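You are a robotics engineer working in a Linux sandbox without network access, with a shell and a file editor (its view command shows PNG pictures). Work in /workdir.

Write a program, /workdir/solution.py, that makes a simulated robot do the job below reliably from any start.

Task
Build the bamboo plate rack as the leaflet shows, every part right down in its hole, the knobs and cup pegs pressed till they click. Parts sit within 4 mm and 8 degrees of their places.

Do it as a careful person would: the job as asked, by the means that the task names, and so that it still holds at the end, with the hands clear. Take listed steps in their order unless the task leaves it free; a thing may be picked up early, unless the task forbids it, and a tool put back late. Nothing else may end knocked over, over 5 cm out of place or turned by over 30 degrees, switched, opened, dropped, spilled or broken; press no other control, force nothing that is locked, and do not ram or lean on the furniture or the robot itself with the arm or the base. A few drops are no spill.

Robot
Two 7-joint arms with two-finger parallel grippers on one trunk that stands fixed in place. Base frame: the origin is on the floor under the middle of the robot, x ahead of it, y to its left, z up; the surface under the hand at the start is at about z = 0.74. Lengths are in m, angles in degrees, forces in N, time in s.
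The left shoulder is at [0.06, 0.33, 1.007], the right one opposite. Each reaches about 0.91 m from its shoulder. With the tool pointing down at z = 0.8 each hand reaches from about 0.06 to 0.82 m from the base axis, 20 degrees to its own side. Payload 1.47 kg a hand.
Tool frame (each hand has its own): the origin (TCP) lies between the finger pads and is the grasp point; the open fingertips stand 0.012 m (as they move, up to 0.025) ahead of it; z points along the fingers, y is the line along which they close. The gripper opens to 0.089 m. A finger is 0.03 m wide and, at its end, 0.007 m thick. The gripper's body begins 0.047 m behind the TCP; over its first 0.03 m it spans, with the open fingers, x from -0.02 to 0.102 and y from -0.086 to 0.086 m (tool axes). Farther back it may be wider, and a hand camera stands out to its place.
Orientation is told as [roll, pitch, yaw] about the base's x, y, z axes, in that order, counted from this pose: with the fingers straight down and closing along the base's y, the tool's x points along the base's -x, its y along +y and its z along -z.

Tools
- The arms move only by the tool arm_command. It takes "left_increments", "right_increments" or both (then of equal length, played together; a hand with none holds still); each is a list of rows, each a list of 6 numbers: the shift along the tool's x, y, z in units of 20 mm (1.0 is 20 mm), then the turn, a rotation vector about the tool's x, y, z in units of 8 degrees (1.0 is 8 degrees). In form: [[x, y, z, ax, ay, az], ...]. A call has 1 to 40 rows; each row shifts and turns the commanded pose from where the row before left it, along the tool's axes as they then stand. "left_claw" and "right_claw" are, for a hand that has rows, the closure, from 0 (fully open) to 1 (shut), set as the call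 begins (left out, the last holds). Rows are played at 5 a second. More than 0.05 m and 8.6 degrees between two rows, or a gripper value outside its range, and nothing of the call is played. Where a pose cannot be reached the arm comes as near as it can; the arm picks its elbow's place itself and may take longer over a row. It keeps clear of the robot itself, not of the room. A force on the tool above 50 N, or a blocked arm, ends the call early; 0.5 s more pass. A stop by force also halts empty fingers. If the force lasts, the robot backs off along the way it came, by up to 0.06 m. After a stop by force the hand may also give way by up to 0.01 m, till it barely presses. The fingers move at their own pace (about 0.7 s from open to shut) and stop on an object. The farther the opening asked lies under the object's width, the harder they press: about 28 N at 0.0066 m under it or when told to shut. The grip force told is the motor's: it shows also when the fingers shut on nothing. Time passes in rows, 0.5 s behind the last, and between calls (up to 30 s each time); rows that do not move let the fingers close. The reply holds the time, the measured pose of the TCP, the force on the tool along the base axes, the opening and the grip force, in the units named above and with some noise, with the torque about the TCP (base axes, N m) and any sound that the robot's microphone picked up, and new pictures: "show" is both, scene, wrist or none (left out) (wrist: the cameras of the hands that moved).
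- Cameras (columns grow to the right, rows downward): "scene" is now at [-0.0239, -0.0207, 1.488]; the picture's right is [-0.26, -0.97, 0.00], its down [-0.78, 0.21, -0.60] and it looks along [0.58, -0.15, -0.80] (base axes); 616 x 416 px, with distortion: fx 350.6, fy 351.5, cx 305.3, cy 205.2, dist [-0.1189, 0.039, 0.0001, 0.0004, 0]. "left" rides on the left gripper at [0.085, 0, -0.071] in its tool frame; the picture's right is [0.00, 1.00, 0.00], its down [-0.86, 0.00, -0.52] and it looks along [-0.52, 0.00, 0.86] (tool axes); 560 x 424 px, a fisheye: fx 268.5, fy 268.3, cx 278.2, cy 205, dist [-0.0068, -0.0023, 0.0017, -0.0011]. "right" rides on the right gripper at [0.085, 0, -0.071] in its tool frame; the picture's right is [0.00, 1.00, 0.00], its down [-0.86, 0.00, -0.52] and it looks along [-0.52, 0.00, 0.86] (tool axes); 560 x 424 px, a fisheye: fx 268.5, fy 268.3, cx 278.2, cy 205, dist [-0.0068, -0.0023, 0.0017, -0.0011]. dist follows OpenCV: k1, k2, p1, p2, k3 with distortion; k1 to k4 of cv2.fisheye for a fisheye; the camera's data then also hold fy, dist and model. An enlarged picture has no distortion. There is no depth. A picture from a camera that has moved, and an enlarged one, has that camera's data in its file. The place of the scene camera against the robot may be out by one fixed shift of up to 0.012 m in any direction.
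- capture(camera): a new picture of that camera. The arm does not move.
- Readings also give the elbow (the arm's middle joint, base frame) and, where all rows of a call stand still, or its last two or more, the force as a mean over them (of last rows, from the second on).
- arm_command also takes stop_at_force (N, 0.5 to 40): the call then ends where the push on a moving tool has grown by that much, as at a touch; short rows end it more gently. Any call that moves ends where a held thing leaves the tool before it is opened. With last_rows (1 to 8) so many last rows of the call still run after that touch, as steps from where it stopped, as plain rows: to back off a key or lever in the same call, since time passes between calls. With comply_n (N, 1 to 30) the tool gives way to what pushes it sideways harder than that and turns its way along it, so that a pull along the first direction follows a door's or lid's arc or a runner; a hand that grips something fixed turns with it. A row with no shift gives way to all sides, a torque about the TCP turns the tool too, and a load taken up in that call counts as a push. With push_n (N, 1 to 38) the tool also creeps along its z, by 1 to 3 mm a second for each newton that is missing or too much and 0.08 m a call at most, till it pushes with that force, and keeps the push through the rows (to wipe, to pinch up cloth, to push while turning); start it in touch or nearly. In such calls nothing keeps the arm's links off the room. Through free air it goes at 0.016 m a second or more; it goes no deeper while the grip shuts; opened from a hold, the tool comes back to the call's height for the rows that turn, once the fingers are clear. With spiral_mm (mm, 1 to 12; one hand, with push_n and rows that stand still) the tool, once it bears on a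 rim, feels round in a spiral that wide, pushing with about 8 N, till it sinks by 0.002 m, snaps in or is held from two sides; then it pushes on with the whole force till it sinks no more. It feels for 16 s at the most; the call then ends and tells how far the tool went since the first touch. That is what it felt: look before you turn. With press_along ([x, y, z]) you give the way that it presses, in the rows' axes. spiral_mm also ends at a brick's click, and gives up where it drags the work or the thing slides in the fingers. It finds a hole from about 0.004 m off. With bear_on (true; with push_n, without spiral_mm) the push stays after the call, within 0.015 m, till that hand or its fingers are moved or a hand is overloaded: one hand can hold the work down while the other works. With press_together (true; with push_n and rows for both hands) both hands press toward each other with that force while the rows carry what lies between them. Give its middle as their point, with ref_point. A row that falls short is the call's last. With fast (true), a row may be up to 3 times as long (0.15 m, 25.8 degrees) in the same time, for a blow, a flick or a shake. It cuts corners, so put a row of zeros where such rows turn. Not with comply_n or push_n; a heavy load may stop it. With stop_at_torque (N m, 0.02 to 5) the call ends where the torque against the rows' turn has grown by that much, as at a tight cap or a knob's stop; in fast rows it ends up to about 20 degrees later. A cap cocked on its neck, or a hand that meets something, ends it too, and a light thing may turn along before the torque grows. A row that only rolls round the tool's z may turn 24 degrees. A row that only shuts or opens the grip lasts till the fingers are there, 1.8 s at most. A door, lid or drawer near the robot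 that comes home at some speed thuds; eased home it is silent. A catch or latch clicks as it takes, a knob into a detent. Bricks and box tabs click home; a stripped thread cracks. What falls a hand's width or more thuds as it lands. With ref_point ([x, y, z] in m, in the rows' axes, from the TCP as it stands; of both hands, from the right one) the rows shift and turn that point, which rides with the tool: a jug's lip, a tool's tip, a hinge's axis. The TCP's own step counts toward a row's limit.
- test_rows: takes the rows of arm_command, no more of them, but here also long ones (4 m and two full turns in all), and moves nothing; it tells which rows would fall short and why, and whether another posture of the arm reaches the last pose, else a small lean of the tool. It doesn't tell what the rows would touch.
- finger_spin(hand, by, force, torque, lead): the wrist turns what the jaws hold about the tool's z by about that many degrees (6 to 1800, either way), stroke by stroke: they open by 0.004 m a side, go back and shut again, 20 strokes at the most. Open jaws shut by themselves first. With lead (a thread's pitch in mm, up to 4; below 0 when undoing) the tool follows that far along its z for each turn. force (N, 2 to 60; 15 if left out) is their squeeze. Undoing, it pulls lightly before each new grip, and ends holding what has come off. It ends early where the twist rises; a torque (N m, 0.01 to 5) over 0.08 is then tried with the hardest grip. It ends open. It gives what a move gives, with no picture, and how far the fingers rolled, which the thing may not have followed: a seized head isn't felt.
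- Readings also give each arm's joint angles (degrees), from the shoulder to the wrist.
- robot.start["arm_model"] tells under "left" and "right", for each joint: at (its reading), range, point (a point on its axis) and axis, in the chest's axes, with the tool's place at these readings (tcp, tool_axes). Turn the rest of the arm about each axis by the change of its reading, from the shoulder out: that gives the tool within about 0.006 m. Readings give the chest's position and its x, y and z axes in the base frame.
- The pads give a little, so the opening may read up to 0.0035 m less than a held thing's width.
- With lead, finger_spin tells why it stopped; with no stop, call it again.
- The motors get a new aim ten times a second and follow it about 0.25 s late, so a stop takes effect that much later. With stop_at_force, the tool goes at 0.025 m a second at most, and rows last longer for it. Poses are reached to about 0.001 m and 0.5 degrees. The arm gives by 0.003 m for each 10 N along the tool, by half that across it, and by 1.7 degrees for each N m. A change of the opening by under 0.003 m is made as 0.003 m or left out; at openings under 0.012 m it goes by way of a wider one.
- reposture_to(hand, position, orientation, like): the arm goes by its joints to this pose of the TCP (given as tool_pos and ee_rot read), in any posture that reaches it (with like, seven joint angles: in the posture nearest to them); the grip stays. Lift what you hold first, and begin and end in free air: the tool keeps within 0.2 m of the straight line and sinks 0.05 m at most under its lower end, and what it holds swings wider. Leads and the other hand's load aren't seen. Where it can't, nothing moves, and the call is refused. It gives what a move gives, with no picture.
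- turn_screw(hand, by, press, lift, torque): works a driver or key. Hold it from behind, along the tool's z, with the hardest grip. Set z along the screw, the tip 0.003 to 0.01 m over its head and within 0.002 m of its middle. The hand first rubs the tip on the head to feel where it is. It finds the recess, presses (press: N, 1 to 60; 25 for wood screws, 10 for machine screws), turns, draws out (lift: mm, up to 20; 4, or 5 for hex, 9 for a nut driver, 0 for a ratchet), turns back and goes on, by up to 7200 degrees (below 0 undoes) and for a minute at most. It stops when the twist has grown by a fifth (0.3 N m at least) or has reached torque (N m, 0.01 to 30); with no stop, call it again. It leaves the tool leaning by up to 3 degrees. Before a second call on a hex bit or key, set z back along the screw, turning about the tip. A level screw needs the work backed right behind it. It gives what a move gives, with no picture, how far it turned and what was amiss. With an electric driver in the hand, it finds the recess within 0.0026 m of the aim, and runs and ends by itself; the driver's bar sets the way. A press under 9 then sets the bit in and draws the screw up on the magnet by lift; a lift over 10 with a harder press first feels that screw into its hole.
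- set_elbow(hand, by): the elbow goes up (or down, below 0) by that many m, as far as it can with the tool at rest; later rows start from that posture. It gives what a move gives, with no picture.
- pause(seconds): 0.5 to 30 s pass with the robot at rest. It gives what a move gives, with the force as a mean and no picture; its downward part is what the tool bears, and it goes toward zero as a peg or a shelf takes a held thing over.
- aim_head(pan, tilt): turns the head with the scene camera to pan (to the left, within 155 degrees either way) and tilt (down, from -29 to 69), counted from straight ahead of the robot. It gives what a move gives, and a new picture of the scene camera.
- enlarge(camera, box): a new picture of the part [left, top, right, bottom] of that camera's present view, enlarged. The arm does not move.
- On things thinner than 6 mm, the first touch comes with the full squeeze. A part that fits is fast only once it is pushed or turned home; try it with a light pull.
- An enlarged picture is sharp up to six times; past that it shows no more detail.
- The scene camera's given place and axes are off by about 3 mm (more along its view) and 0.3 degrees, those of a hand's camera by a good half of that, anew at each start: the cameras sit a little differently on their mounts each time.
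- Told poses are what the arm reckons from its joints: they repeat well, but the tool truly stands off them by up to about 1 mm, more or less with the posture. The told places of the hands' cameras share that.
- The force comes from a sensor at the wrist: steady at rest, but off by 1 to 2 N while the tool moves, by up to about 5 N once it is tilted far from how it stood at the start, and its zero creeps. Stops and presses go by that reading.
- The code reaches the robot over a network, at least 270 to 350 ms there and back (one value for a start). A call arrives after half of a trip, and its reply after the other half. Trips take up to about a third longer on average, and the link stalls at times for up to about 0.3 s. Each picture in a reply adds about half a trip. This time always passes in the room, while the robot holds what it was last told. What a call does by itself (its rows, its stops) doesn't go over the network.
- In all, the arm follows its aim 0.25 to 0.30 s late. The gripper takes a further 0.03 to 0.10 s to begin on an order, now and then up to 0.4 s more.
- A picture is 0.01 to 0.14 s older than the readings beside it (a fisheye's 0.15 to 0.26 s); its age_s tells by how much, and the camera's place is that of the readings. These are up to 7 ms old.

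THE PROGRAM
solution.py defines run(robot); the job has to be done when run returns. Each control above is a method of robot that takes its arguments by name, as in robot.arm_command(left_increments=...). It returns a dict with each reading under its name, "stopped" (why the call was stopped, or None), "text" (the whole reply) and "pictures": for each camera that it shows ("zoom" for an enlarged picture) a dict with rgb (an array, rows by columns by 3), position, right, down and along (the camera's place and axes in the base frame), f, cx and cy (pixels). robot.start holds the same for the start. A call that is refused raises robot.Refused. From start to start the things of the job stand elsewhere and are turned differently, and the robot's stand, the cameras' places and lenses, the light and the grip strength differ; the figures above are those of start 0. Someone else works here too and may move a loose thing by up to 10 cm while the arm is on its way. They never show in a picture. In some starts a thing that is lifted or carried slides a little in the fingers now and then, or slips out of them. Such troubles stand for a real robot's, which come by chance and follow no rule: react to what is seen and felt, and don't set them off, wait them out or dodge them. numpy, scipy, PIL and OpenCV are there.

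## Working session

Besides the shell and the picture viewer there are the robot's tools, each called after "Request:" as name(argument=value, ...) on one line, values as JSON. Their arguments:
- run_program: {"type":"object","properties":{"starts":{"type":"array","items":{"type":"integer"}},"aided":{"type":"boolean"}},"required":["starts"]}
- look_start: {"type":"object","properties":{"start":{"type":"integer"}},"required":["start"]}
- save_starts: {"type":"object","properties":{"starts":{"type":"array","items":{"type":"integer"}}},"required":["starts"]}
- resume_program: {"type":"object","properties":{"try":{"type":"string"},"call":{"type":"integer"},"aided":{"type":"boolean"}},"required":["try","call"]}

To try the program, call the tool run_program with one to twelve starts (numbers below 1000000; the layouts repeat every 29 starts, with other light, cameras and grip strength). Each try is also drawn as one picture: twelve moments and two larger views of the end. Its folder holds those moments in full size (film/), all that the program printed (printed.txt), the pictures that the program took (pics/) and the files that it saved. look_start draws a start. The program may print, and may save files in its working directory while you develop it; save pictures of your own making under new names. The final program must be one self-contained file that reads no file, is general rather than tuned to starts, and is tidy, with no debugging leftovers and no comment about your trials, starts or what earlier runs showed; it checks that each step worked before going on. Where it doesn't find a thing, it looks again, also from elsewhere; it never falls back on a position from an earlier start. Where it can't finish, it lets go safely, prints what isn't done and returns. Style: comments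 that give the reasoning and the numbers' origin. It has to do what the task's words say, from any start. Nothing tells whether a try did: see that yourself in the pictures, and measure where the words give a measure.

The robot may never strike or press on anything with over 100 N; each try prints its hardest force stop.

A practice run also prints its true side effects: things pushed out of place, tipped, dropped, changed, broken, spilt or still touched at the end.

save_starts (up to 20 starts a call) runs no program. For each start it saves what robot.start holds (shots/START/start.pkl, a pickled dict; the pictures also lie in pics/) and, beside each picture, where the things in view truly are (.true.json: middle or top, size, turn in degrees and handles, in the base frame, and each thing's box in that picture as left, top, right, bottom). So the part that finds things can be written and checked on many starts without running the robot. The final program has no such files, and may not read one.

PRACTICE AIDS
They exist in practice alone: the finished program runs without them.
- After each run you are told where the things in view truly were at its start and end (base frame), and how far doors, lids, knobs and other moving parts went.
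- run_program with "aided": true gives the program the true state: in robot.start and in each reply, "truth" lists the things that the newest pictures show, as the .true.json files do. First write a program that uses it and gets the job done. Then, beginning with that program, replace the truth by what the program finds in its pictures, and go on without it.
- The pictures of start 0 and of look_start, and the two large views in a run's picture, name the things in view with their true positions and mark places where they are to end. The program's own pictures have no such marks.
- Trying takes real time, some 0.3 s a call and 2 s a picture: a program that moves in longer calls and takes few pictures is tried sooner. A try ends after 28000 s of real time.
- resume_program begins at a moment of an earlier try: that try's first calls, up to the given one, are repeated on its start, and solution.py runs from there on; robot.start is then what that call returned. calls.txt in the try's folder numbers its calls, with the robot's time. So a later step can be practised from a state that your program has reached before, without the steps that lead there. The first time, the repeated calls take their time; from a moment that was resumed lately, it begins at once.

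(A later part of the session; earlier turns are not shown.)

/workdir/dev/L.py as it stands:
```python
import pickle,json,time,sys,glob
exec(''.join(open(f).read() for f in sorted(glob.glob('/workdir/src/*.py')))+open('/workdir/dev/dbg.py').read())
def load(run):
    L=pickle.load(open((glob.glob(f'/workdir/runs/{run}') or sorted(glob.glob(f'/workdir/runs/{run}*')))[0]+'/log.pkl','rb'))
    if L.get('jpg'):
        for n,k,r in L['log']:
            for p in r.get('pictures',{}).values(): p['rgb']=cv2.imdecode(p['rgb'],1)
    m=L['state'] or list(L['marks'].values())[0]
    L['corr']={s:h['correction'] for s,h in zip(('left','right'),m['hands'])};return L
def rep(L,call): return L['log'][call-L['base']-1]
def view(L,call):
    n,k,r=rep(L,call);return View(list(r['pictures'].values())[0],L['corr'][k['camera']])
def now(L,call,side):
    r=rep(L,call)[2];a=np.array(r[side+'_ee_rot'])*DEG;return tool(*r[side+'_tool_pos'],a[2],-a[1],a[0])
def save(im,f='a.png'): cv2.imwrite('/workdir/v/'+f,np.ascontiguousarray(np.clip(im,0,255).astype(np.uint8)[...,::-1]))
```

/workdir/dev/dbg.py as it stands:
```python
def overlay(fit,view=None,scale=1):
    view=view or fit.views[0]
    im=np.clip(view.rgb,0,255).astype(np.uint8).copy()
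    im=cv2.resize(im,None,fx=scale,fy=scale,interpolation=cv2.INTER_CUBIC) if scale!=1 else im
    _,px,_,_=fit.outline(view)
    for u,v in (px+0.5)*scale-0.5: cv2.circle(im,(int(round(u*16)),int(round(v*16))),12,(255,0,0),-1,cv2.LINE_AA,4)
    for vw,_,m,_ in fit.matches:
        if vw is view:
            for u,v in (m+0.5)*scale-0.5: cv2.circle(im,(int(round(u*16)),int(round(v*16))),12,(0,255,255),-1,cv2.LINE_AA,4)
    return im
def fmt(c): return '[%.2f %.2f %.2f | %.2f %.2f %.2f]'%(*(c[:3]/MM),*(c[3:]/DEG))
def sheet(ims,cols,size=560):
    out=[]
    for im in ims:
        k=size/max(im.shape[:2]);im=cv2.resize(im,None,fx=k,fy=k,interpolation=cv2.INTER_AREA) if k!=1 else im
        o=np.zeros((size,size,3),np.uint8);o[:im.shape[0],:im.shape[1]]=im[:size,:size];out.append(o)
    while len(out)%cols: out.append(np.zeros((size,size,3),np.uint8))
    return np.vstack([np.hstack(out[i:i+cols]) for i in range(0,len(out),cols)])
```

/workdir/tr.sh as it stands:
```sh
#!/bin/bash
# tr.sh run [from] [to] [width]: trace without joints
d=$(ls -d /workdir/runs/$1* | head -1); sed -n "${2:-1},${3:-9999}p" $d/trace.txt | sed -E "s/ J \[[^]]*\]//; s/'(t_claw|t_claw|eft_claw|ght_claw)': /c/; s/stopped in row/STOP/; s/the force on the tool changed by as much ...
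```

Request:
run_program(starts=[3,5,7,8,9,14,15,16,17,18,19,0], aided=true)

```text
start 3: the program ran to its end; ended at 265 s after 124 calls; force stops 0; side effects: none; picture: runs/020_start3/film.png
truly, at the start (base frame, m): plate rack frame middle [0.55, -0.032, 0.758], turned -94.0 degrees; plate hoop middle [0.547, 0.294, 0.791], turned -8.0 degrees; plate hoop middle [0.586, 0.289, 0.791], turned -8.0 degrees; plate hoop middle [0.626, 0.283, 0.791], turned -8.0 degrees; plate hoop middle [0.666, 0.278, 0.791], turned -8.0 degrees; plate hoop middle [0.705, 0.272, 0.791], turned -8.0 degrees; plate hoop middle [0.745, 0.267, 0.791], turned -8.0 degrees; plate hoop middle [0.784, 0.261, 0.791], turned -8.0 degrees; cup rail middle [0.401, 0.01, 0.748], turned -94.0 degrees; rack post middle [0.65, -0.307, 0.813], turned -98.0 degrees; rack post middle [0.642, -0.367, 0.813], turned -98.0 degrees; spoon pot middle [0.438, -0.375, 0.782], turned -98.0 degrees; post knob middle [0.435, -0.243, 0.751], turned -22.0 degrees; post knob middle [0.408, -0.311, 0.751], turned -146.0 degrees; cup peg middle [0.591, -0.299, 0.787], turned -98.0 degrees; cup peg middle [0.583, -0.359, 0.787], turned -98.0 degrees
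truly, at the end (base frame, m): plate rack frame middle [0.55, -0.032, 0.758], turned -94.0 degrees; plate hoop middle [0.547, 0.294, 0.791], turned -8.0 degrees; plate hoop middle [0.586, 0.289, 0.791], turned -8.0 degrees; plate hoop middle [0.626, 0.283, 0.791], turned -8.0 degrees; plate hoop middle [0.666, 0.278, 0.791], turned -8.0 degrees; plate hoop middle [0.705, 0.272, 0.791], turned -8.0 degrees; plate hoop middle [0.745, 0.267, 0.791], turned -8.0 degrees; plate hoop middle [0.784, 0.261, 0.791], turned -8.0 degrees; cup rail middle [0.453, 0.012, 0.753], turned -93.0 degrees; rack post middle [0.611, -0.187, 0.825], turned -152.0 degrees; rack post middle [0.633, 0.112, 0.825], turned -122.0 degrees; spoon pot middle [0.438, -0.375, 0.782], turned -98.0 degrees; post knob middle [0.435, -0.243, 0.751], turned -22.0 degrees; post knob middle [0.408, -0.311, 0.751], turned -146.0 degrees; cup peg middle [0.591, -0.299, 0.787], turned -98.0 degrees; cup peg middle [0.583, -0.359, 0.787], turned -98.0 degrees
Trying again: the cup rail has slipped out of the fingers.
Stopped: the cup rail can't be found.
Not fitted: cup rail, knob, knob, cup peg, cup peg, cup peg, cup peg, hoop, hoop, hoop, hoop, hoop, hoop, hoop, pot
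 t=265

start 5: the program ran to its end; ended at 807 s after 433 calls; force stops 0; side effects: none; picture: runs/020_start5/film.png
truly, at the start (base frame, m): plate rack frame middle [0.543, -0.031, 0.758], turned -85.0 degrees; plate hoop middle [0.46, 0.298, 0.791], turned -5.0 degrees; plate hoop middle [0.499, 0.295, 0.791], turned -5.0 degrees; plate hoop middle [0.539, 0.292, 0.791], turned -5.0 degrees; plate hoop middle [0.579, 0.288, 0.791], turned -5.0 degrees; plate hoop middle [0.619, 0.285, 0.791], turned -5.0 degrees; plate hoop middle [0.659, 0.281, 0.791], turned -5.0 degrees; plate hoop middle [0.699, 0.278, 0.791], turned -5.0 degrees; cup rail middle [0.387, -0.011, 0.748], turned -92.0 degrees; rack post middle [0.6, -0.255, 0.813], turned -90.0 degrees; rack post middle [0.6, -0.315, 0.813], turned -90.0 degrees; spoon pot middle [0.43, -0.424, 0.782], turned 35.0 degrees; post knob middle [0.378, -0.238, 0.751], turned 43.0 degrees; post knob middle [0.329, -0.294, 0.751], turned -38.0 degrees; cup peg middle [0.54, -0.255, 0.787], turned -90.0 degrees; cup peg middle [0.54, -0.315, 0.787], turned -90.0 degrees
truly, at the end (base frame, m): plate rack frame middle [0.543, -0.031, 0.758], turned -85.0 degrees; plate hoop middle [0.52, -0.103, 0.807], turned -85.0 degrees; plate hoop middle [0.517, -0.067, 0.807], turned -85.0 degrees; plate hoop middle [0.514, -0.031, 0.807], turned -85.0 degrees; plate hoop middle [0.51, 0.004, 0.807], turned -85.0 degrees; plate hoop middle [0.507, 0.04, 0.807], turned -85.0 degrees; plate hoop middle [0.504, 0.076, 0.807], turned -85.0 degrees; plate hoop middle [0.5, 0.112, 0.807], turned -85.0 degrees; cup rail middle [0.615, -0.025, 0.876], turned -85.0 degrees; rack post middle [0.629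, -0.174, 0.825], turned -82.0 degrees; rack post middle [0.601, 0.125, 0.825], turned -61.0 degrees; spoon pot middle [0.526, -0.161, 0.802], turned 85.0 degrees; post knob middle [0.601, 0.125, 0.895], turned 169.0 degrees; post knob middle [0.629, -0.174, 0.895], turned 147.0 degrees; cup peg middle [0.618, -0.056, 0.911], turned -83.0 degrees; cup peg middle [0.624, -0.117, 0.911], turned -97.0 degrees
The rack is built.
slidhoop[-1,2,-6] t=806

start 7: the program ran to its end; ended at 519 s after 268 calls; force stops 0; side effects: none; picture: runs/020_start7/film.png
truly, at the start (base frame, m): plate rack frame middle [0.594, 0.024, 0.758], turned -93.0 degrees; plate hoop middle [0.389, 0.328, 0.791], turned -2.0 degrees; plate hoop middle [0.429, 0.327, 0.791], turned -2.0 degrees; plate hoop middle [0.469, 0.326, 0.791], turned -2.0 degrees; plate hoop middle [0.509, 0.325, 0.791], turned -2.0 degrees; plate hoop middle [0.549, 0.324, 0.791], turned -2.0 degrees; plate hoop middle [0.589, 0.323, 0.791], turned -2.0 degrees; plate hoop middle [0.629, 0.322, 0.791], turned -2.0 degrees; cup rail middle [0.44, 0.041, 0.748], turned -94.0 degrees; rack post middle [0.662, -0.231, 0.813], turned -99.0 degrees; rack post middle [0.652, -0.29, 0.813], turned -99.0 degrees; spoon pot middle [0.439, -0.423, 0.782], turned 95.0 degrees; post knob middle [0.435, -0.194, 0.751], turned 77.0 degrees; post knob middle [0.425, -0.355, 0.751], turned -36.0 degrees; cup peg middle [0.603, -0.221, 0.787], turned -99.0 degrees; cup peg middle [0.593, -0.28, 0.787], turned -99.0 degrees
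truly, at the end (base frame, m): plate rack frame middle [0.594, 0.024, 0.758], turned -93.0 degrees; plate hoop middle [0.389, 0.328, 0.791], turned -2.0 degrees; plate hoop middle [0.429, 0.327, 0.791], turned -2.0 degrees; plate hoop middle [0.469, 0.326, 0.791], turned -2.0 degrees; plate hoop middle [0.509, 0.325, 0.791], turned -2.0 degrees; plate hoop middle [0.549, 0.324, 0.791], turned -2.0 degrees; plate hoop middle [0.589, 0.323, 0.791], turned -2.0 degrees; plate hoop middle [0.629, 0.322, 0.791], turned -2.0 degrees; cup rail middle [0.666, 0.019, 0.876], turned -93.0 degrees; rack post middle [0.657, -0.13, 0.825], turned -93.0 degrees; rack post middle [0.674, 0.169, 0.825], turned -78.0 degrees; spoon pot middle [0.439, -0.423, 0.782], turned 95.0 degrees; post knob middle [0.657, -0.13, 0.895], turned 73.0 degrees; post knob middle [0.674, 0.169, 0.895], turned 78.0 degrees; cup peg middle [0.669, 0.088, 0.892], turned -12.0 degrees; cup peg middle [0.593, -0.28, 0.787], turned -100.0 degrees
  stands 0.19
Trying again: the cup peg isn't right down.
Trying again: the cup peg isn't where it was.
Stopped: the cup peg has fallen.
Not fitted: cup peg, cup peg, hoop, hoop, hoop, hoop, hoop, hoop, hoop, pot
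slid peg[-1,0,5] slid peg[-1,0,-13] push peg t=519

start 8: the program ran to its end; ended at 939 s after 461 calls; force stops 0; side effects: none; picture: runs/020_start8/film.png
truly, at the start (base frame, m): plate rack frame middle [0.502, -0.004, 0.758], turned -86.0 degrees; plate hoop middle [0.478, 0.251, 0.791], turned -1.0 degrees; plate hoop middle [0.518, 0.25, 0.791], turned -1.0 degrees; plate hoop middle [0.558, 0.249, 0.791], turned -1.0 degrees; plate hoop middle [0.598, 0.248, 0.791], turned -1.0 degrees; plate hoop middle [0.638, 0.247, 0.791], turned -1.0 degrees; plate hoop middle [0.678, 0.246, 0.791], turned -1.0 degrees; plate hoop middle [0.718, 0.245, 0.791], turned -1.0 degrees; cup rail middle [0.361, -0.043, 0.748], turned -88.0 degrees; rack post middle [0.573, -0.289, 0.813], turned -85.0 degrees; rack post middle [0.578, -0.349, 0.813], turned -85.0 degrees; spoon pot middle [0.49, -0.477, 0.782], turned 9.0 degrees; post knob middle [0.356, -0.291, 0.751], turned 178.0 degrees; post knob middle [0.382, -0.377, 0.751], turned -70.0 degrees; cup peg middle [0.513, -0.295, 0.787], turned -85.0 degrees; cup peg middle [0.518, -0.354, 0.787], turned -85.0 degrees
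truly, at the end (base frame, m): plate rack frame middle [0.502, -0.004, 0.758], turned -86.0 degrees; plate hoop middle [0.477, -0.075, 0.807], turned 94.0 degrees; plate hoop middle [0.474, -0.04, 0.807], turned -86.0 degrees; plate hoop middle [0.472, -0.004, 0.807], turned -86.0 degrees; plate hoop middle [0.469, 0.032, 0.807], turned -86.0 degrees; plate hoop middle [0.467, 0.068, 0.807], turned -86.0 degrees; plate hoop middle [0.464, 0.104, 0.807], turned -86.0 degrees; plate hoop middle [0.462, 0.14, 0.807], turned -86.0 degrees; cup rail middle [0.574, 0.0, 0.876], turned -86.0 degrees; rack post middle [0.563, 0.15, 0.825], turned 34.0 degrees; rack post middle [0.584, -0.149, 0.825], turned 3.0 degrees; spoon pot middle [0.481, -0.134, 0.802], turned 118.0 degrees; post knob middle [0.584, -0.149, 0.895], turned 137.0 degrees; post knob middle [0.563, 0.15, 0.895], turned -95.0 degrees; cup peg middle [0.58, -0.092, 0.911], turned 33.0 degrees; cup peg middle [0.576, -0.03, 0.911], turned 33.0 degrees
The rack is built.
sphoop15/20s sphoop7/19s againhoop slidhoop[-4,1,-1] sphoop16/20s pushhoop t=938

start 9: the program ran to its end; ended at 827 s after 431 calls; force stops 0; side effects: none; picture: runs/020_start9/film.png
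truly, at the start (base frame, m): plate rack frame middle [0.449, -0.003, 0.758], turned -86.0 degrees; plate hoop middle [0.34, 0.284, 0.791], turned 5.0 degrees; plate hoop middle [0.38, 0.287, 0.791], turned 5.0 degrees; plate hoop middle [0.419, 0.291, 0.791], turned 5.0 degrees; plate hoop middle [0.459, 0.294, 0.791], turned 5.0 degrees; plate hoop middle [0.499, 0.298, 0.791], turned 5.0 degrees; plate hoop middle [0.539, 0.301, 0.791], turned 5.0 degrees; plate hoop middle [0.579, 0.304, 0.791], turned 5.0 degrees; cup rail middle [0.275, -0.012, 0.748], turned -105.0 degrees; rack post middle [0.471, -0.242, 0.813], turned -94.0 degrees; rack post middle [0.467, -0.302, 0.813], turned -94.0 degrees; spoon pot middle [0.346, -0.481, 0.782], turned 153.0 degrees; post knob middle [0.283, -0.237, 0.751], turned -5.0 degrees; post knob middle [0.372, -0.382, 0.751], turned -161.0 degrees; cup peg middle [0.411, -0.238, 0.787], turned -94.0 degrees; cup peg middle [0.407, -0.298, 0.787], turned -94.0 degrees
truly, at the end (base frame, m): plate rack frame middle [0.449, -0.003, 0.758], turned -86.0 degrees; plate hoop middle [0.424, -0.075, 0.807], turned 94.0 degrees; plate hoop middle [0.421, -0.039, 0.807], turned -86.0 degrees; plate hoop middle [0.419, -0.003, 0.807], turned -86.0 degrees; plate hoop middle [0.416, 0.033, 0.807], turned -86.0 degrees; plate hoop middle [0.414, 0.069, 0.807], turned -86.0 degrees; plate hoop middle [0.412, 0.105, 0.807], turned -86.0 degrees; plate hoop middle [0.41, 0.138, 0.807], turned -86.0 degrees; cup rail middle [0.521, 0.001, 0.876], turned -86.0 degrees; rack post middle [0.53, -0.149, 0.825], turned -86.0 degrees; rack post middle [0.511, 0.151, 0.825], turned -55.0 degrees; spoon pot middle [0.428, -0.133, 0.802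], turned 162.0 degrees; post knob middle [0.511, 0.151, 0.895], turned -43.0 degrees; post knob middle [0.53, -0.149, 0.895], turned -127.0 degrees; cup peg middle [0.519, 0.032, 0.911], turned -86.0 degrees; cup peg middle [0.523, -0.03, 0.911], turned -146.0 degrees
The rack is built.
 t=827

start 14: the program ran to its end; ended at 943 s after 485 calls; force stops 0; side effects: none; picture: runs/020_start14/film.png
truly, at the start (base frame, m): plate rack frame middle [0.564, -0.098, 0.758], turned -97.0 degrees; plate hoop middle [0.395, 0.199, 0.791], turned -4.0 degrees; plate hoop middle [0.435, 0.196, 0.791], turned -4.0 degrees; plate hoop middle [0.475, 0.193, 0.791], turned -4.0 degrees; plate hoop middle [0.515, 0.191, 0.791], turned -4.0 degrees; plate hoop middle [0.555, 0.188, 0.791], turned -4.0 degrees; plate hoop middle [0.595, 0.185, 0.791], turned -4.0 degrees; plate hoop middle [0.635, 0.182, 0.791], turned -4.0 degrees; cup rail middle [0.415, -0.151, 0.748], turned -91.0 degrees; rack post middle [0.643, -0.4, 0.813], turned -92.0 degrees; rack post middle [0.641, -0.46, 0.813], turned -92.0 degrees; spoon pot middle [0.427, -0.502, 0.782], turned -150.0 degrees; post knob middle [0.561, -0.334, 0.751], turned 77.0 degrees; post knob middle [0.489, -0.325, 0.751], turned -78.0 degrees; cup peg middle [0.583, -0.398, 0.787], turned -92.0 degrees; cup peg middle [0.581, -0.457, 0.787], turned -92.0 degrees
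truly, at the end (base frame, m): plate rack frame middle [0.563, -0.098, 0.758], turned -97.0 degrees; plate hoop middle [0.525, -0.164, 0.807], turned -97.0 degrees; plate hoop middle [0.529, -0.128, 0.807], turned -97.0 degrees; plate hoop middle [0.534, -0.092, 0.807], turned -97.0 degrees; plate hoop middle [0.538, -0.056, 0.807], turned -97.0 degrees; plate hoop middle [0.541, -0.023, 0.807], turned -97.0 degrees; plate hoop middle [0.547, 0.021, 0.78], turned 174.0 degrees; plate hoop middle [0.635, 0.183, 0.791], turned -4.0 degrees; cup rail middle [0.634, -0.107, 0.876], turned -97.0 degrees; rack post middle [0.652, 0.042, 0.825], turned -52.0 degrees; rack post middle [0.617, -0.256, 0.825], turned -7.0 degrees; spoon pot middle [0.427, -0.502, 0.782], turned -150.0 degrees; post knob middle [0.617, -0.256, 0.895], turned 145.0 degrees; post knob middle [0.652, 0.042, 0.895], turned -36.0 degrees; cup peg middle [0.623, -0.199, 0.911], turned 23.0 degrees; cup peg middle [0.638, -0.076, 0.911], turned 23.0 degrees
Trying again: the cup rail isn't where it was.
  found cup rail [-38. -86.]
Trying again: the hoop has slipped out of the fingers.
  found hoop stand [40. -4.]
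Trying again: the rack isn't where it was.
  found frame [-4.  0.]
Trying again: the rack isn't where it was.
  found frame [ 0. -2.]
Trying again: the rack isn't where it was.
  found frame [0. 0.]
Stopped: the rack isn't where it was.
Not fitted: hoop, hoop, pot
sphoop17/20s pushhoop againhoop againhoop slidhoop[0,1,-3] againhoop againhoop slidhoop[0,0,-6] t=943

start 15: the program ran to its end; ended at 974 s after 481 calls; force stops 0; side effects: none; picture: runs/020_start15/film.png
truly, at the start (base frame, m): plate rack frame middle [0.51, 0.028, 0.758], turned -96.0 degrees; plate hoop middle [0.439, 0.313, 0.791], turned 2.0 degrees; plate hoop middle [0.479, 0.315, 0.791], turned 2.0 degrees; plate hoop middle [0.519, 0.316, 0.791], turned 2.0 degrees; plate hoop middle [0.559, 0.317, 0.791], turned 2.0 degrees; plate hoop middle [0.599, 0.318, 0.791], turned 2.0 degrees; plate hoop middle [0.639, 0.319, 0.791], turned 2.0 degrees; plate hoop middle [0.679, 0.32, 0.791], turned 2.0 degrees; cup rail middle [0.346, 0.03, 0.748], turned -92.0 degrees; rack post middle [0.56, -0.21, 0.813], turned -83.0 degrees; rack post middle [0.567, -0.27, 0.813], turned -83.0 degrees; spoon pot middle [0.403, -0.379, 0.782], turned -15.0 degrees; post knob middle [0.375, -0.222, 0.751], turned -83.0 degrees; post knob middle [0.375, -0.287, 0.751], turned 145.0 degrees; cup peg middle [0.5, -0.217, 0.787], turned -83.0 degrees; cup peg middle [0.507, -0.276, 0.787], turned -83.0 degrees
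truly, at the end (base frame, m): plate rack frame middle [0.51, 0.028, 0.758], turned -96.0 degrees; plate hoop middle [0.472, -0.038, 0.807], turned 84.0 degrees; plate hoop middle [0.476, -0.003, 0.807], turned -96.0 degrees; plate hoop middle [0.48, 0.031, 0.807], turned -96.0 degrees; plate hoop middle [0.484, 0.069, 0.807], turned 84.0 degrees; plate hoop middle [0.488, 0.105, 0.807], turned 84.0 degrees; plate hoop middle [0.492, 0.14, 0.807], turned -96.0 degrees; plate hoop middle [0.496, 0.176, 0.807], turned -96.0 degrees; cup rail middle [0.581, 0.019, 0.876], turned -96.0 degrees; rack post middle [0.565, -0.13, 0.825], turned -10.0 degrees; rack post middle [0.597, 0.169, 0.825], turned -68.0 degrees; spoon pot middle [0.466, -0.097, 0.802], turned -6.0 degrees; post knob middle [0.565, -0.13, 0.895], turned -3.0 degrees; post knob middle [0.597, 0.169, 0.895], turned 174.0 degrees; cup peg middle [0.578, -0.012, 0.911], turned -84.0 degrees; cup peg middle [0.592, 0.112, 0.911], turned 36.0 degrees
Trying again: the cup peg doesn't go in.
The rack is built.
slid peg[0,0,-9] slid peg[0,0,4] again peg slid peg[0,-1,-5] sp peg0/19s slid peg[0,1,7] again peg sp peg0/19s again peg slid peg[1,0,3] again peg t=974

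start 16: the program ran to its end; ended at 853 s after 434 calls; force stops 0; side effects: none; picture: runs/020_start16/film.png
truly, at the start (base frame, m): plate rack frame middle [0.483, -0.003, 0.758], turned -77.0 degrees; plate hoop middle [0.311, 0.257, 0.791], turned 2.0 degrees; plate hoop middle [0.351, 0.259, 0.791], turned 2.0 degrees; plate hoop middle [0.391, 0.26, 0.791], turned 2.0 degrees; plate hoop middle [0.431, 0.261, 0.791], turned 2.0 degrees; plate hoop middle [0.471, 0.262, 0.791], turned 2.0 degrees; plate hoop middle [0.511, 0.263, 0.791], turned 2.0 degrees; plate hoop middle [0.551, 0.265, 0.791], turned 2.0 degrees; cup rail middle [0.31, 0.008, 0.748], turned -93.0 degrees; rack post middle [0.562, -0.248, 0.813], turned -86.0 degrees; rack post middle [0.566, -0.308, 0.813], turned -86.0 degrees; spoon pot middle [0.306, -0.355, 0.782], turned 64.0 degrees; post knob middle [0.296, -0.204, 0.751], turned -92.0 degrees; post knob middle [0.473, -0.393, 0.751], turned 108.0 degrees; cup peg middle [0.502, -0.252, 0.787], turned -86.0 degrees; cup peg middle [0.506, -0.312, 0.787], turned -86.0 degrees
truly, at the end (base frame, m): plate rack frame middle [0.483, -0.003, 0.758], turned -77.0 degrees; plate hoop middle [0.461, -0.043, 0.807], turned 103.0 degrees; plate hoop middle [0.469, -0.078, 0.807], turned 103.0 degrees; plate hoop middle [0.453, -0.007, 0.807], turned -77.0 degrees; plate hoop middle [0.445, 0.028, 0.807], turned -77.0 degrees; plate hoop middle [0.437, 0.063, 0.807], turned -77.0 degrees; plate hoop middle [0.421, 0.133, 0.807], turned 103.0 degrees; plate hoop middle [0.429, 0.098, 0.807], turned 103.0 degrees; cup rail middle [0.553, 0.012, 0.876], turned -77.0 degrees; rack post middle [0.586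, -0.134, 0.825], turned 0.0 degrees; rack post middle [0.52, 0.159, 0.825], turned -121.0 degrees; spoon pot middle [0.482, -0.135, 0.802], turned -28.0 degrees; post knob middle [0.52, 0.159, 0.895], turned 56.0 degrees; post knob middle [0.586, -0.134, 0.895], turned -149.0 degrees; cup peg middle [0.56, -0.018, 0.911], turned -75.0 degrees; cup peg middle [0.533, 0.103, 0.911], turned -76.0 degrees
The rack is built.
 t=853

start 17: the program ran to its end; ended at 869 s after 437 calls; force stops 0; side effects: none; picture: runs/020_start17/film.png
truly, at the start (base frame, m): plate rack frame middle [0.533, -0.056, 0.758], turned -80.0 degrees; plate hoop middle [0.426, 0.205, 0.791], turned 4.0 degrees; plate hoop middle [0.466, 0.208, 0.791], turned 4.0 degrees; plate hoop middle [0.506, 0.211, 0.791], turned 4.0 degrees; plate hoop middle [0.546, 0.214, 0.791], turned 4.0 degrees; plate hoop middle [0.585, 0.217, 0.791], turned 4.0 degrees; plate hoop middle [0.625, 0.22, 0.791], turned 4.0 degrees; plate hoop middle [0.665, 0.223, 0.791], turned 4.0 degrees; cup rail middle [0.366, -0.045, 0.748], turned -94.0 degrees; rack post middle [0.598, -0.315, 0.813], turned -90.0 degrees; rack post middle [0.599, -0.375, 0.813], turned -90.0 degrees; spoon pot middle [0.353, -0.456, 0.782], turned -93.0 degrees; post knob middle [0.347, -0.32, 0.751], turned 127.0 degrees; post knob middle [0.394, -0.326, 0.751], turned -102.0 degrees; cup peg middle [0.538, -0.316, 0.787], turned -90.0 degrees; cup peg middle [0.539, -0.376, 0.787], turned -90.0 degrees
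truly, at the end (base frame, m): plate rack frame middle [0.534, -0.056, 0.758], turned -80.0 degrees; plate hoop middle [0.517, -0.13, 0.807], turned -80.0 degrees; plate hoop middle [0.511, -0.095, 0.807], turned -80.0 degrees; plate hoop middle [0.504, -0.059, 0.807], turned -80.0 degrees; plate hoop middle [0.497, -0.024, 0.807], turned -80.0 degrees; plate hoop middle [0.491, 0.011, 0.807], turned -79.0 degrees; plate hoop middle [0.484, 0.047, 0.807], turned -80.0 degrees; plate hoop middle [0.478, 0.082, 0.807], turned -80.0 degrees; cup rail middle [0.604, -0.043, 0.876], turned -80.0 degrees; rack post middle [0.577, 0.105, 0.825], turned -34.0 degrees; rack post middle [0.631, -0.191, 0.825], turned -140.0 degrees; spoon pot middle [0.528, -0.187, 0.802], turned 37.0 degrees; post knob middle [0.631, -0.191, 0.895], turned 47.0 degrees; post knob middle [0.577, 0.105, 0.895], turned -77.0 degrees; cup peg middle [0.621, -0.134, 0.911], turned -94.0 degrees; cup peg middle [0.61, -0.073, 0.911], turned 26.0 degrees
The rack is built.
sphoop16/20s sphoop15/3s t=869

start 18: the program ran to its end; ended at 889 s after 438 calls; force stops 0; side effects: none; picture: runs/020_start18/film.png
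truly, at the start (base frame, m): plate rack frame middle [0.512, -0.033, 0.758], turned -89.0 degrees; plate hoop middle [0.296, 0.294, 0.791], turned -1.0 degrees; plate hoop middle [0.336, 0.293, 0.791], turned -1.0 degrees; plate hoop middle [0.376, 0.293, 0.791], turned -1.0 degrees; plate hoop middle [0.416, 0.292, 0.791], turned -1.0 degrees; plate hoop middle [0.456, 0.291, 0.791], turned -1.0 degrees; plate hoop middle [0.496, 0.29, 0.791], turned -1.0 degrees; plate hoop middle [0.536, 0.289, 0.791], turned -1.0 degrees; cup rail middle [0.325, -0.038, 0.748], turned -89.0 degrees; rack post middle [0.544, -0.253, 0.813], turned -91.0 degrees; rack post middle [0.543, -0.313, 0.813], turned -91.0 degrees; spoon pot middle [0.595, -0.409, 0.782], turned 95.0 degrees; post knob middle [0.373, -0.078, 0.751], turned -107.0 degrees; post knob middle [0.34, -0.33, 0.751], turned 11.0 degrees; cup peg middle [0.484, -0.252, 0.787], turned -91.0 degrees; cup peg middle [0.483, -0.312, 0.787], turned -91.0 degrees
truly, at the end (base frame, m): plate rack frame middle [0.512, -0.033, 0.758], turned -89.0 degrees; plate hoop middle [0.482, -0.067, 0.807], turned 91.0 degrees; plate hoop middle [0.483, -0.103, 0.807], turned 91.0 degrees; plate hoop middle [0.482, -0.031, 0.807], turned -89.0 degrees; plate hoop middle [0.481, 0.005, 0.807], turned -89.0 degrees; plate hoop middle [0.48, 0.041, 0.807], turned -89.0 degrees; plate hoop middle [0.479, 0.077, 0.807], turned -89.0 degrees; plate hoop middle [0.479, 0.113, 0.807], turned -89.0 degrees; cup rail middle [0.584, -0.032, 0.876], turned -89.0 degrees; rack post middle [0.586, -0.182, 0.825], turned -90.0 degrees; rack post middle [0.581, 0.118, 0.825], turned -59.0 degrees; spoon pot middle [0.484, -0.161,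 0.802], turned 138.0 degrees; post knob middle [0.581, 0.118, 0.895], turned -45.0 degrees; post knob middle [0.586, -0.182, 0.895], turned -170.0 degrees; cup peg middle [0.584, -0.063, 0.911], turned -90.0 degrees; cup peg middle [0.585, -0.125, 0.911], turned -90.0 degrees
The rack is built.
slidhoop[0,-1,-4] slidhoop[0,-3,-8] sphoop17/20s pushhoop slidpot[0,0,8] t=889

start 19: the program ran to its end; ended at 887 s after 476 calls; force stops 0; side effects: none; picture: runs/020_start19/film.png
truly, at the start (base frame, m): plate rack frame middle [0.501, 0.045, 0.758], turned -84.0 degrees; plate hoop middle [0.384, 0.327, 0.791], turned 5.0 degrees; plate hoop middle [0.424, 0.331, 0.791], turned 5.0 degrees; plate hoop middle [0.464, 0.335, 0.791], turned 5.0 degrees; plate hoop middle [0.504, 0.338, 0.791], turned 5.0 degrees; plate hoop middle [0.543, 0.342, 0.791], turned 5.0 degrees; plate hoop middle [0.583, 0.346, 0.791], turned 5.0 degrees; plate hoop middle [0.623, 0.35, 0.791], turned 5.0 degrees; cup rail middle [0.292, 0.021, 0.748], turned -89.0 degrees; rack post middle [0.554, -0.227, 0.813], turned -77.0 degrees; rack post middle [0.568, -0.285, 0.813], turned -77.0 degrees; spoon pot middle [0.353, -0.428, 0.782], turned -176.0 degrees; post knob middle [0.369, -0.189, 0.751], turned 46.0 degrees; post knob middle [0.271, -0.282, 0.751], turned 5.0 degrees; cup peg middle [0.496, -0.241, 0.787], turned -77.0 degrees; cup peg middle [0.509, -0.299, 0.787], turned -77.0 degrees
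truly, at the end (base frame, m): plate rack frame middle [0.501, 0.045, 0.758], turned -84.0 degrees; plate hoop middle [0.478, -0.027, 0.807], turned 96.0 degrees; plate hoop middle [0.475, 0.009, 0.807], turned -84.0 degrees; plate hoop middle [0.471, 0.045, 0.807], turned -84.0 degrees; plate hoop middle [0.467, 0.08, 0.807], turned -84.0 degrees; plate hoop middle [0.464, 0.116, 0.807], turned -84.0 degrees; plate hoop middle [0.46, 0.152, 0.807], turned -84.0 degrees; plate hoop middle [0.456, 0.188, 0.807], turned -84.0 degrees; cup rail middle [0.572, 0.052, 0.876], turned -84.0 degrees; rack post middle [0.557, 0.201, 0.825], turned -23.0 degrees; rack post middle [0.587, -0.097, 0.825], turned -129.0 degrees; spoon pot middle [0.483, -0.085, 0.802], turned -64.0 degrees; post knob middle [0.587, -0.097, 0.895], turned 53.0 degrees; post knob middle [0.557, 0.201, 0.895], turned -93.0 degrees; cup peg middle [0.563, 0.144, 0.911], turned 38.0 degrees; cup peg middle [0.569, 0.083, 0.911], turned 37.0 degrees
  found leaflet [ 0. -2.]
  found knob [-2.  0.]
The rack is built.
 t=887

start 0: the program ran to its end; ended at 844 s after 431 calls; force stops 0; side effects: none; picture: runs/020_start0/film.png
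truly, at the start (base frame, m): plate rack frame middle [0.498, -0.094, 0.758], turned -89.0 degrees; plate hoop middle [0.406, 0.193, 0.791], turned -9.0 degrees; plate hoop middle [0.446, 0.187, 0.791], turned -9.0 degrees; plate hoop middle [0.485, 0.181, 0.791], turned -9.0 degrees; plate hoop middle [0.525, 0.175, 0.791], turned -9.0 degrees; plate hoop middle [0.564, 0.169, 0.791], turned -9.0 degrees; plate hoop middle [0.604, 0.162, 0.791], turned -9.0 degrees; plate hoop middle [0.643, 0.156, 0.791], turned -9.0 degrees; cup rail middle [0.356, -0.116, 0.748], turned -82.0 degrees; rack post middle [0.6, -0.355, 0.813], turned -90.0 degrees; rack post middle [0.6, -0.415, 0.813], turned -90.0 degrees; spoon pot middle [0.54, -0.565, 0.782], turned 54.0 degrees; post knob middle [0.416, -0.416, 0.751], turned -123.0 degrees; post knob middle [0.365, -0.354, 0.751], turned -4.0 degrees; cup peg middle [0.54, -0.355, 0.787], turned -90.0 degrees; cup peg middle [0.54, -0.415, 0.787], turned -90.0 degrees
truly, at the end (base frame, m): plate rack frame middle [0.498, -0.094, 0.758], turned -89.0 degrees; plate hoop middle [0.468, -0.164, 0.807], turned -89.0 degrees; plate hoop middle [0.468, -0.128, 0.807], turned -89.0 degrees; plate hoop middle [0.467, -0.092, 0.807], turned -89.0 degrees; plate hoop middle [0.467, -0.057, 0.807], turned -89.0 degrees; plate hoop middle [0.466, -0.02, 0.807], turned -89.0 degrees; plate hoop middle [0.466, 0.052, 0.807], turned -89.0 degrees; plate hoop middle [0.467, 0.016, 0.807], turned 91.0 degrees; cup rail middle [0.57, -0.094, 0.876], turned -89.0 degrees; rack post middle [0.568, 0.057, 0.825], turned -44.0 degrees; rack post middle [0.571, -0.244, 0.825], turned -11.0 degrees; spoon pot middle [0.47, -0.222, 0.802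], turned 113.0 degrees; post knob middle [0.571, -0.244, 0.895], turned -92.0 degrees; post knob middle [0.568, 0.057, 0.895], turned 27.0 degrees; cup peg middle [0.571, -0.186, 0.911], turned 16.0 degrees; cup peg middle [0.57, -0.125, 0.911], turned 31.0 degrees
The rack is built.
sphoop16/6s sphoop15/3s t=844
```

```bash
cd /workdir && for s in 3 14; do n=$(grep -n "slipped" runs/020_start$s/trace.txt | head -1 | cut -d: -f1); ./tr.sh 020_start$s $((n-8)) $((n+4)) 260; echo; done; python3 - <<'P'
exec(open('/workdir/dev/L.py').read())
ims=[]
for s,nm in((3,'cup rail'),(14,'plate hoop')):
    L=load('020_start%d'%s)
    i=[i for i,(n,k,r) in enumerate(L['log']) if n=='capture' and k['camera']=='scene'][1 if s==14 else 0]
    print(L['log'][i-1][2]['text'][-400:])
    print([t for t in L['log'][i][2]['truth'] if t['name']==nm and t.get('tilt',0)>5])
    caps=[np.asarray(list(r['pictures'].values())[0]['rgb']) for n,k,r in L['log'][i:] if n=='capture']
    ims+=[caps[0],caps[1][::-1,::-1]]
save(np.vstack([np.hstack([cv2.resize(i,(700,500)) for i in ims[k:k+2]]) for k in (0,2)]))
P
```

```text
82 t=194.6 r n=7 [0.3996,0.0116,0.7967] [-0.1,0.0,85.6] F [-0.2,0.3,0.0] w 0.0435 0.1 c0.5 
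83 enlarge camera: right,box: [131,38,431,338] 
    fit_083_15_sight hole [0.47 -1.84 0.23 | 0.01 0.01 0.63] sup 1.00 sw -0.17 n=123
84 t=196.5 r n=1 [0.4005,0.0097,0.7886] [-0.1,-0.1,86.0] F [-0.3,0.5,0.0] w 0.0435 0.2 c0.5 
85 t=198.4 r n=5 [0.4005,0.0099,0.7663] [-0.1,0.0,86.0] F [-0.5,0.4,0.1] w 0.0435 0.1 at_force: 5,c0.5 
86 t=200.2 r n=3 [0.4005,0.0099,0.7667] [-0.1,-0.1,86.0] F [-0.2,0.2,0.1] w 0.026 27.7 c1.0 
87 t=201.6 r n=3 [0.4004,0.0105,0.7822] [-0.1,-0.1,86.1] F [-0.3,0.5,-0.9] w 0.026 27.7 c1.0 
88 t=203.4 r n=0 [0.4669,0.0119,0.8624] [-0.1,-0.1,86.0] F [-0.2,0.5,0.0] w 0.0 21.2  stopped (right hand): the held thing left the tool; the commanded pose is now the measured one
!!!! TROUBLE the cup rail has slipped out of the fingers
89 capture camera: scene 
90 t=210.6 r n=0 [0.3601,-0.4399,1.0803] [0.2,0.0,-50.2] F [-0.3,0.5,0.2] w 0.0 20.3  
91 t=212.1 r n=3 [0.36,-0.44,1.0802] [0.2,0.0,-50.3] F [-0.6,0.5,0.1] w 0.0 20.4 c1.0 
92 t=214.6 l n=0 [0.33,-0.0065,1.08] [0.1,0.0,-21.3] F [0.2,-0.1,0.4] w 0.0887 0.1  

    fit_397_66_sight wood [-0.04 1.07 -0.05 | 0.02 -0.00 0.04] sup 1.00 sw -0.07 n=223
398 t=777.3 l n=1 [0.5925,0.186,0.8696] [11.9,0.1,-93.7] F [0.1,0.3,0.1] w 0.0259 0.0 c0.71 
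399 t=779.2 l n=5 [0.5926,0.1856,0.8475] [11.9,0.2,-93.7] F [0.0,0.3,0.2] w 0.0259 0.2 at_force: 5,c0.71 
400 t=781.3 l n=3 [0.5926,0.1856,0.8476] [11.9,0.1,-93.7] F [0.0,0.2,0.2] w 0.0077 25.7 c1.0 
401 t=783.4 l n=6 [0.5922,0.1856,0.8796] [12.0,0.1,-93.7] F [0.2,0.2,0.1] w 0.0077 26.4 c1.0 
402 t=784.6 l n=1 [0.5923,0.1858,0.8976] [11.9,0.1,-93.8] F [0.1,0.5,0.4] w 0.0077 25.9 c1.0 
403 t=786.7 l n=0 [0.5192,0.1043,0.9068] [8.5,0.7,-139.3] F [0.0,0.7,0.1] w 0.0077 25.3  
404 t=788.7 l n=0 [0.5452,0.0312,0.9181] [10.8,-0.2,-179.1] F [-0.3,0.3,0.4] w 0.0 20.8  stopped (left hand): the held thing left the tool; the commanded pose is now the measured one
!!!! TROUBLE the hoop has slipped out of the fingers
405 capture camera: scene 
406 t=793.7 l n=0 [0.46,0.1451,1.0797] [0.0,0.0,5.0] F [0.3,0.3,0.6] w 0.0 20.8  
407 t=795.8 l n=3 [0.4597,0.1454,1.0797] [0.0,0.0,5.1] F [0.4,0.3,0.6] w 0.0889 0.1 c0.0 
408 capture camera: left 

oment: [-0.06, -0.03, -0.01]
right_width: 0.0
right_gripper_force: 21.2
right_joint angles: [41.1, 18.3, -1.2, 111.4, 0.5, 50.1, 133.6]
right_elbow: [0.1682, -0.237, 1.269]
chest position: [0.0001, 0.0003, 1.007]
chest axes: [[1.0, 0.0, 0.0], [0.0, 1.0, 0.0], [0.0, 0.0, 1.0]]
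head pan, tilt: [-4.5, 52.5]
stopped (right hand): the held thing left the tool; the commanded pose is now the measured one
[{'name': 'cup rail', 'centre': [0.453, 0.012, 0.753], 'size': [0.33, 0.026, 0.016], 'yaw': -93.0, 'tilt': 90, 'foot_top_z': [0.74, 0.766]}]
right_width: 0.0234
right_gripper_force: 0.0
right_joint angles: [-21.7, -30.8, 1.2, 126.8, 0.5, 84.1, -150.5]
right_elbow: [-0.0372, -0.2899, 1.2849]
chest position: [0.0001, -0.0002, 1.0071]
chest axes: [[1.0, -0.0001, 0.0001], [0.0001, 1.0, 0.0001], [-0.0001, -0.0001, 1.0]]
head pan, tilt: [-8.7, 51.5]
stopped (left hand): the held thing left the tool; the commanded pose is now the measured one
[{'name': 'plate hoop', 'centre': [0.547, 0.021, 0.78], 'size': [0.008, 0.09, 0.093], 'yaw': 174.0, 'tilt': 90, 'foot_top_z': [0.776, 0.784]}]
```

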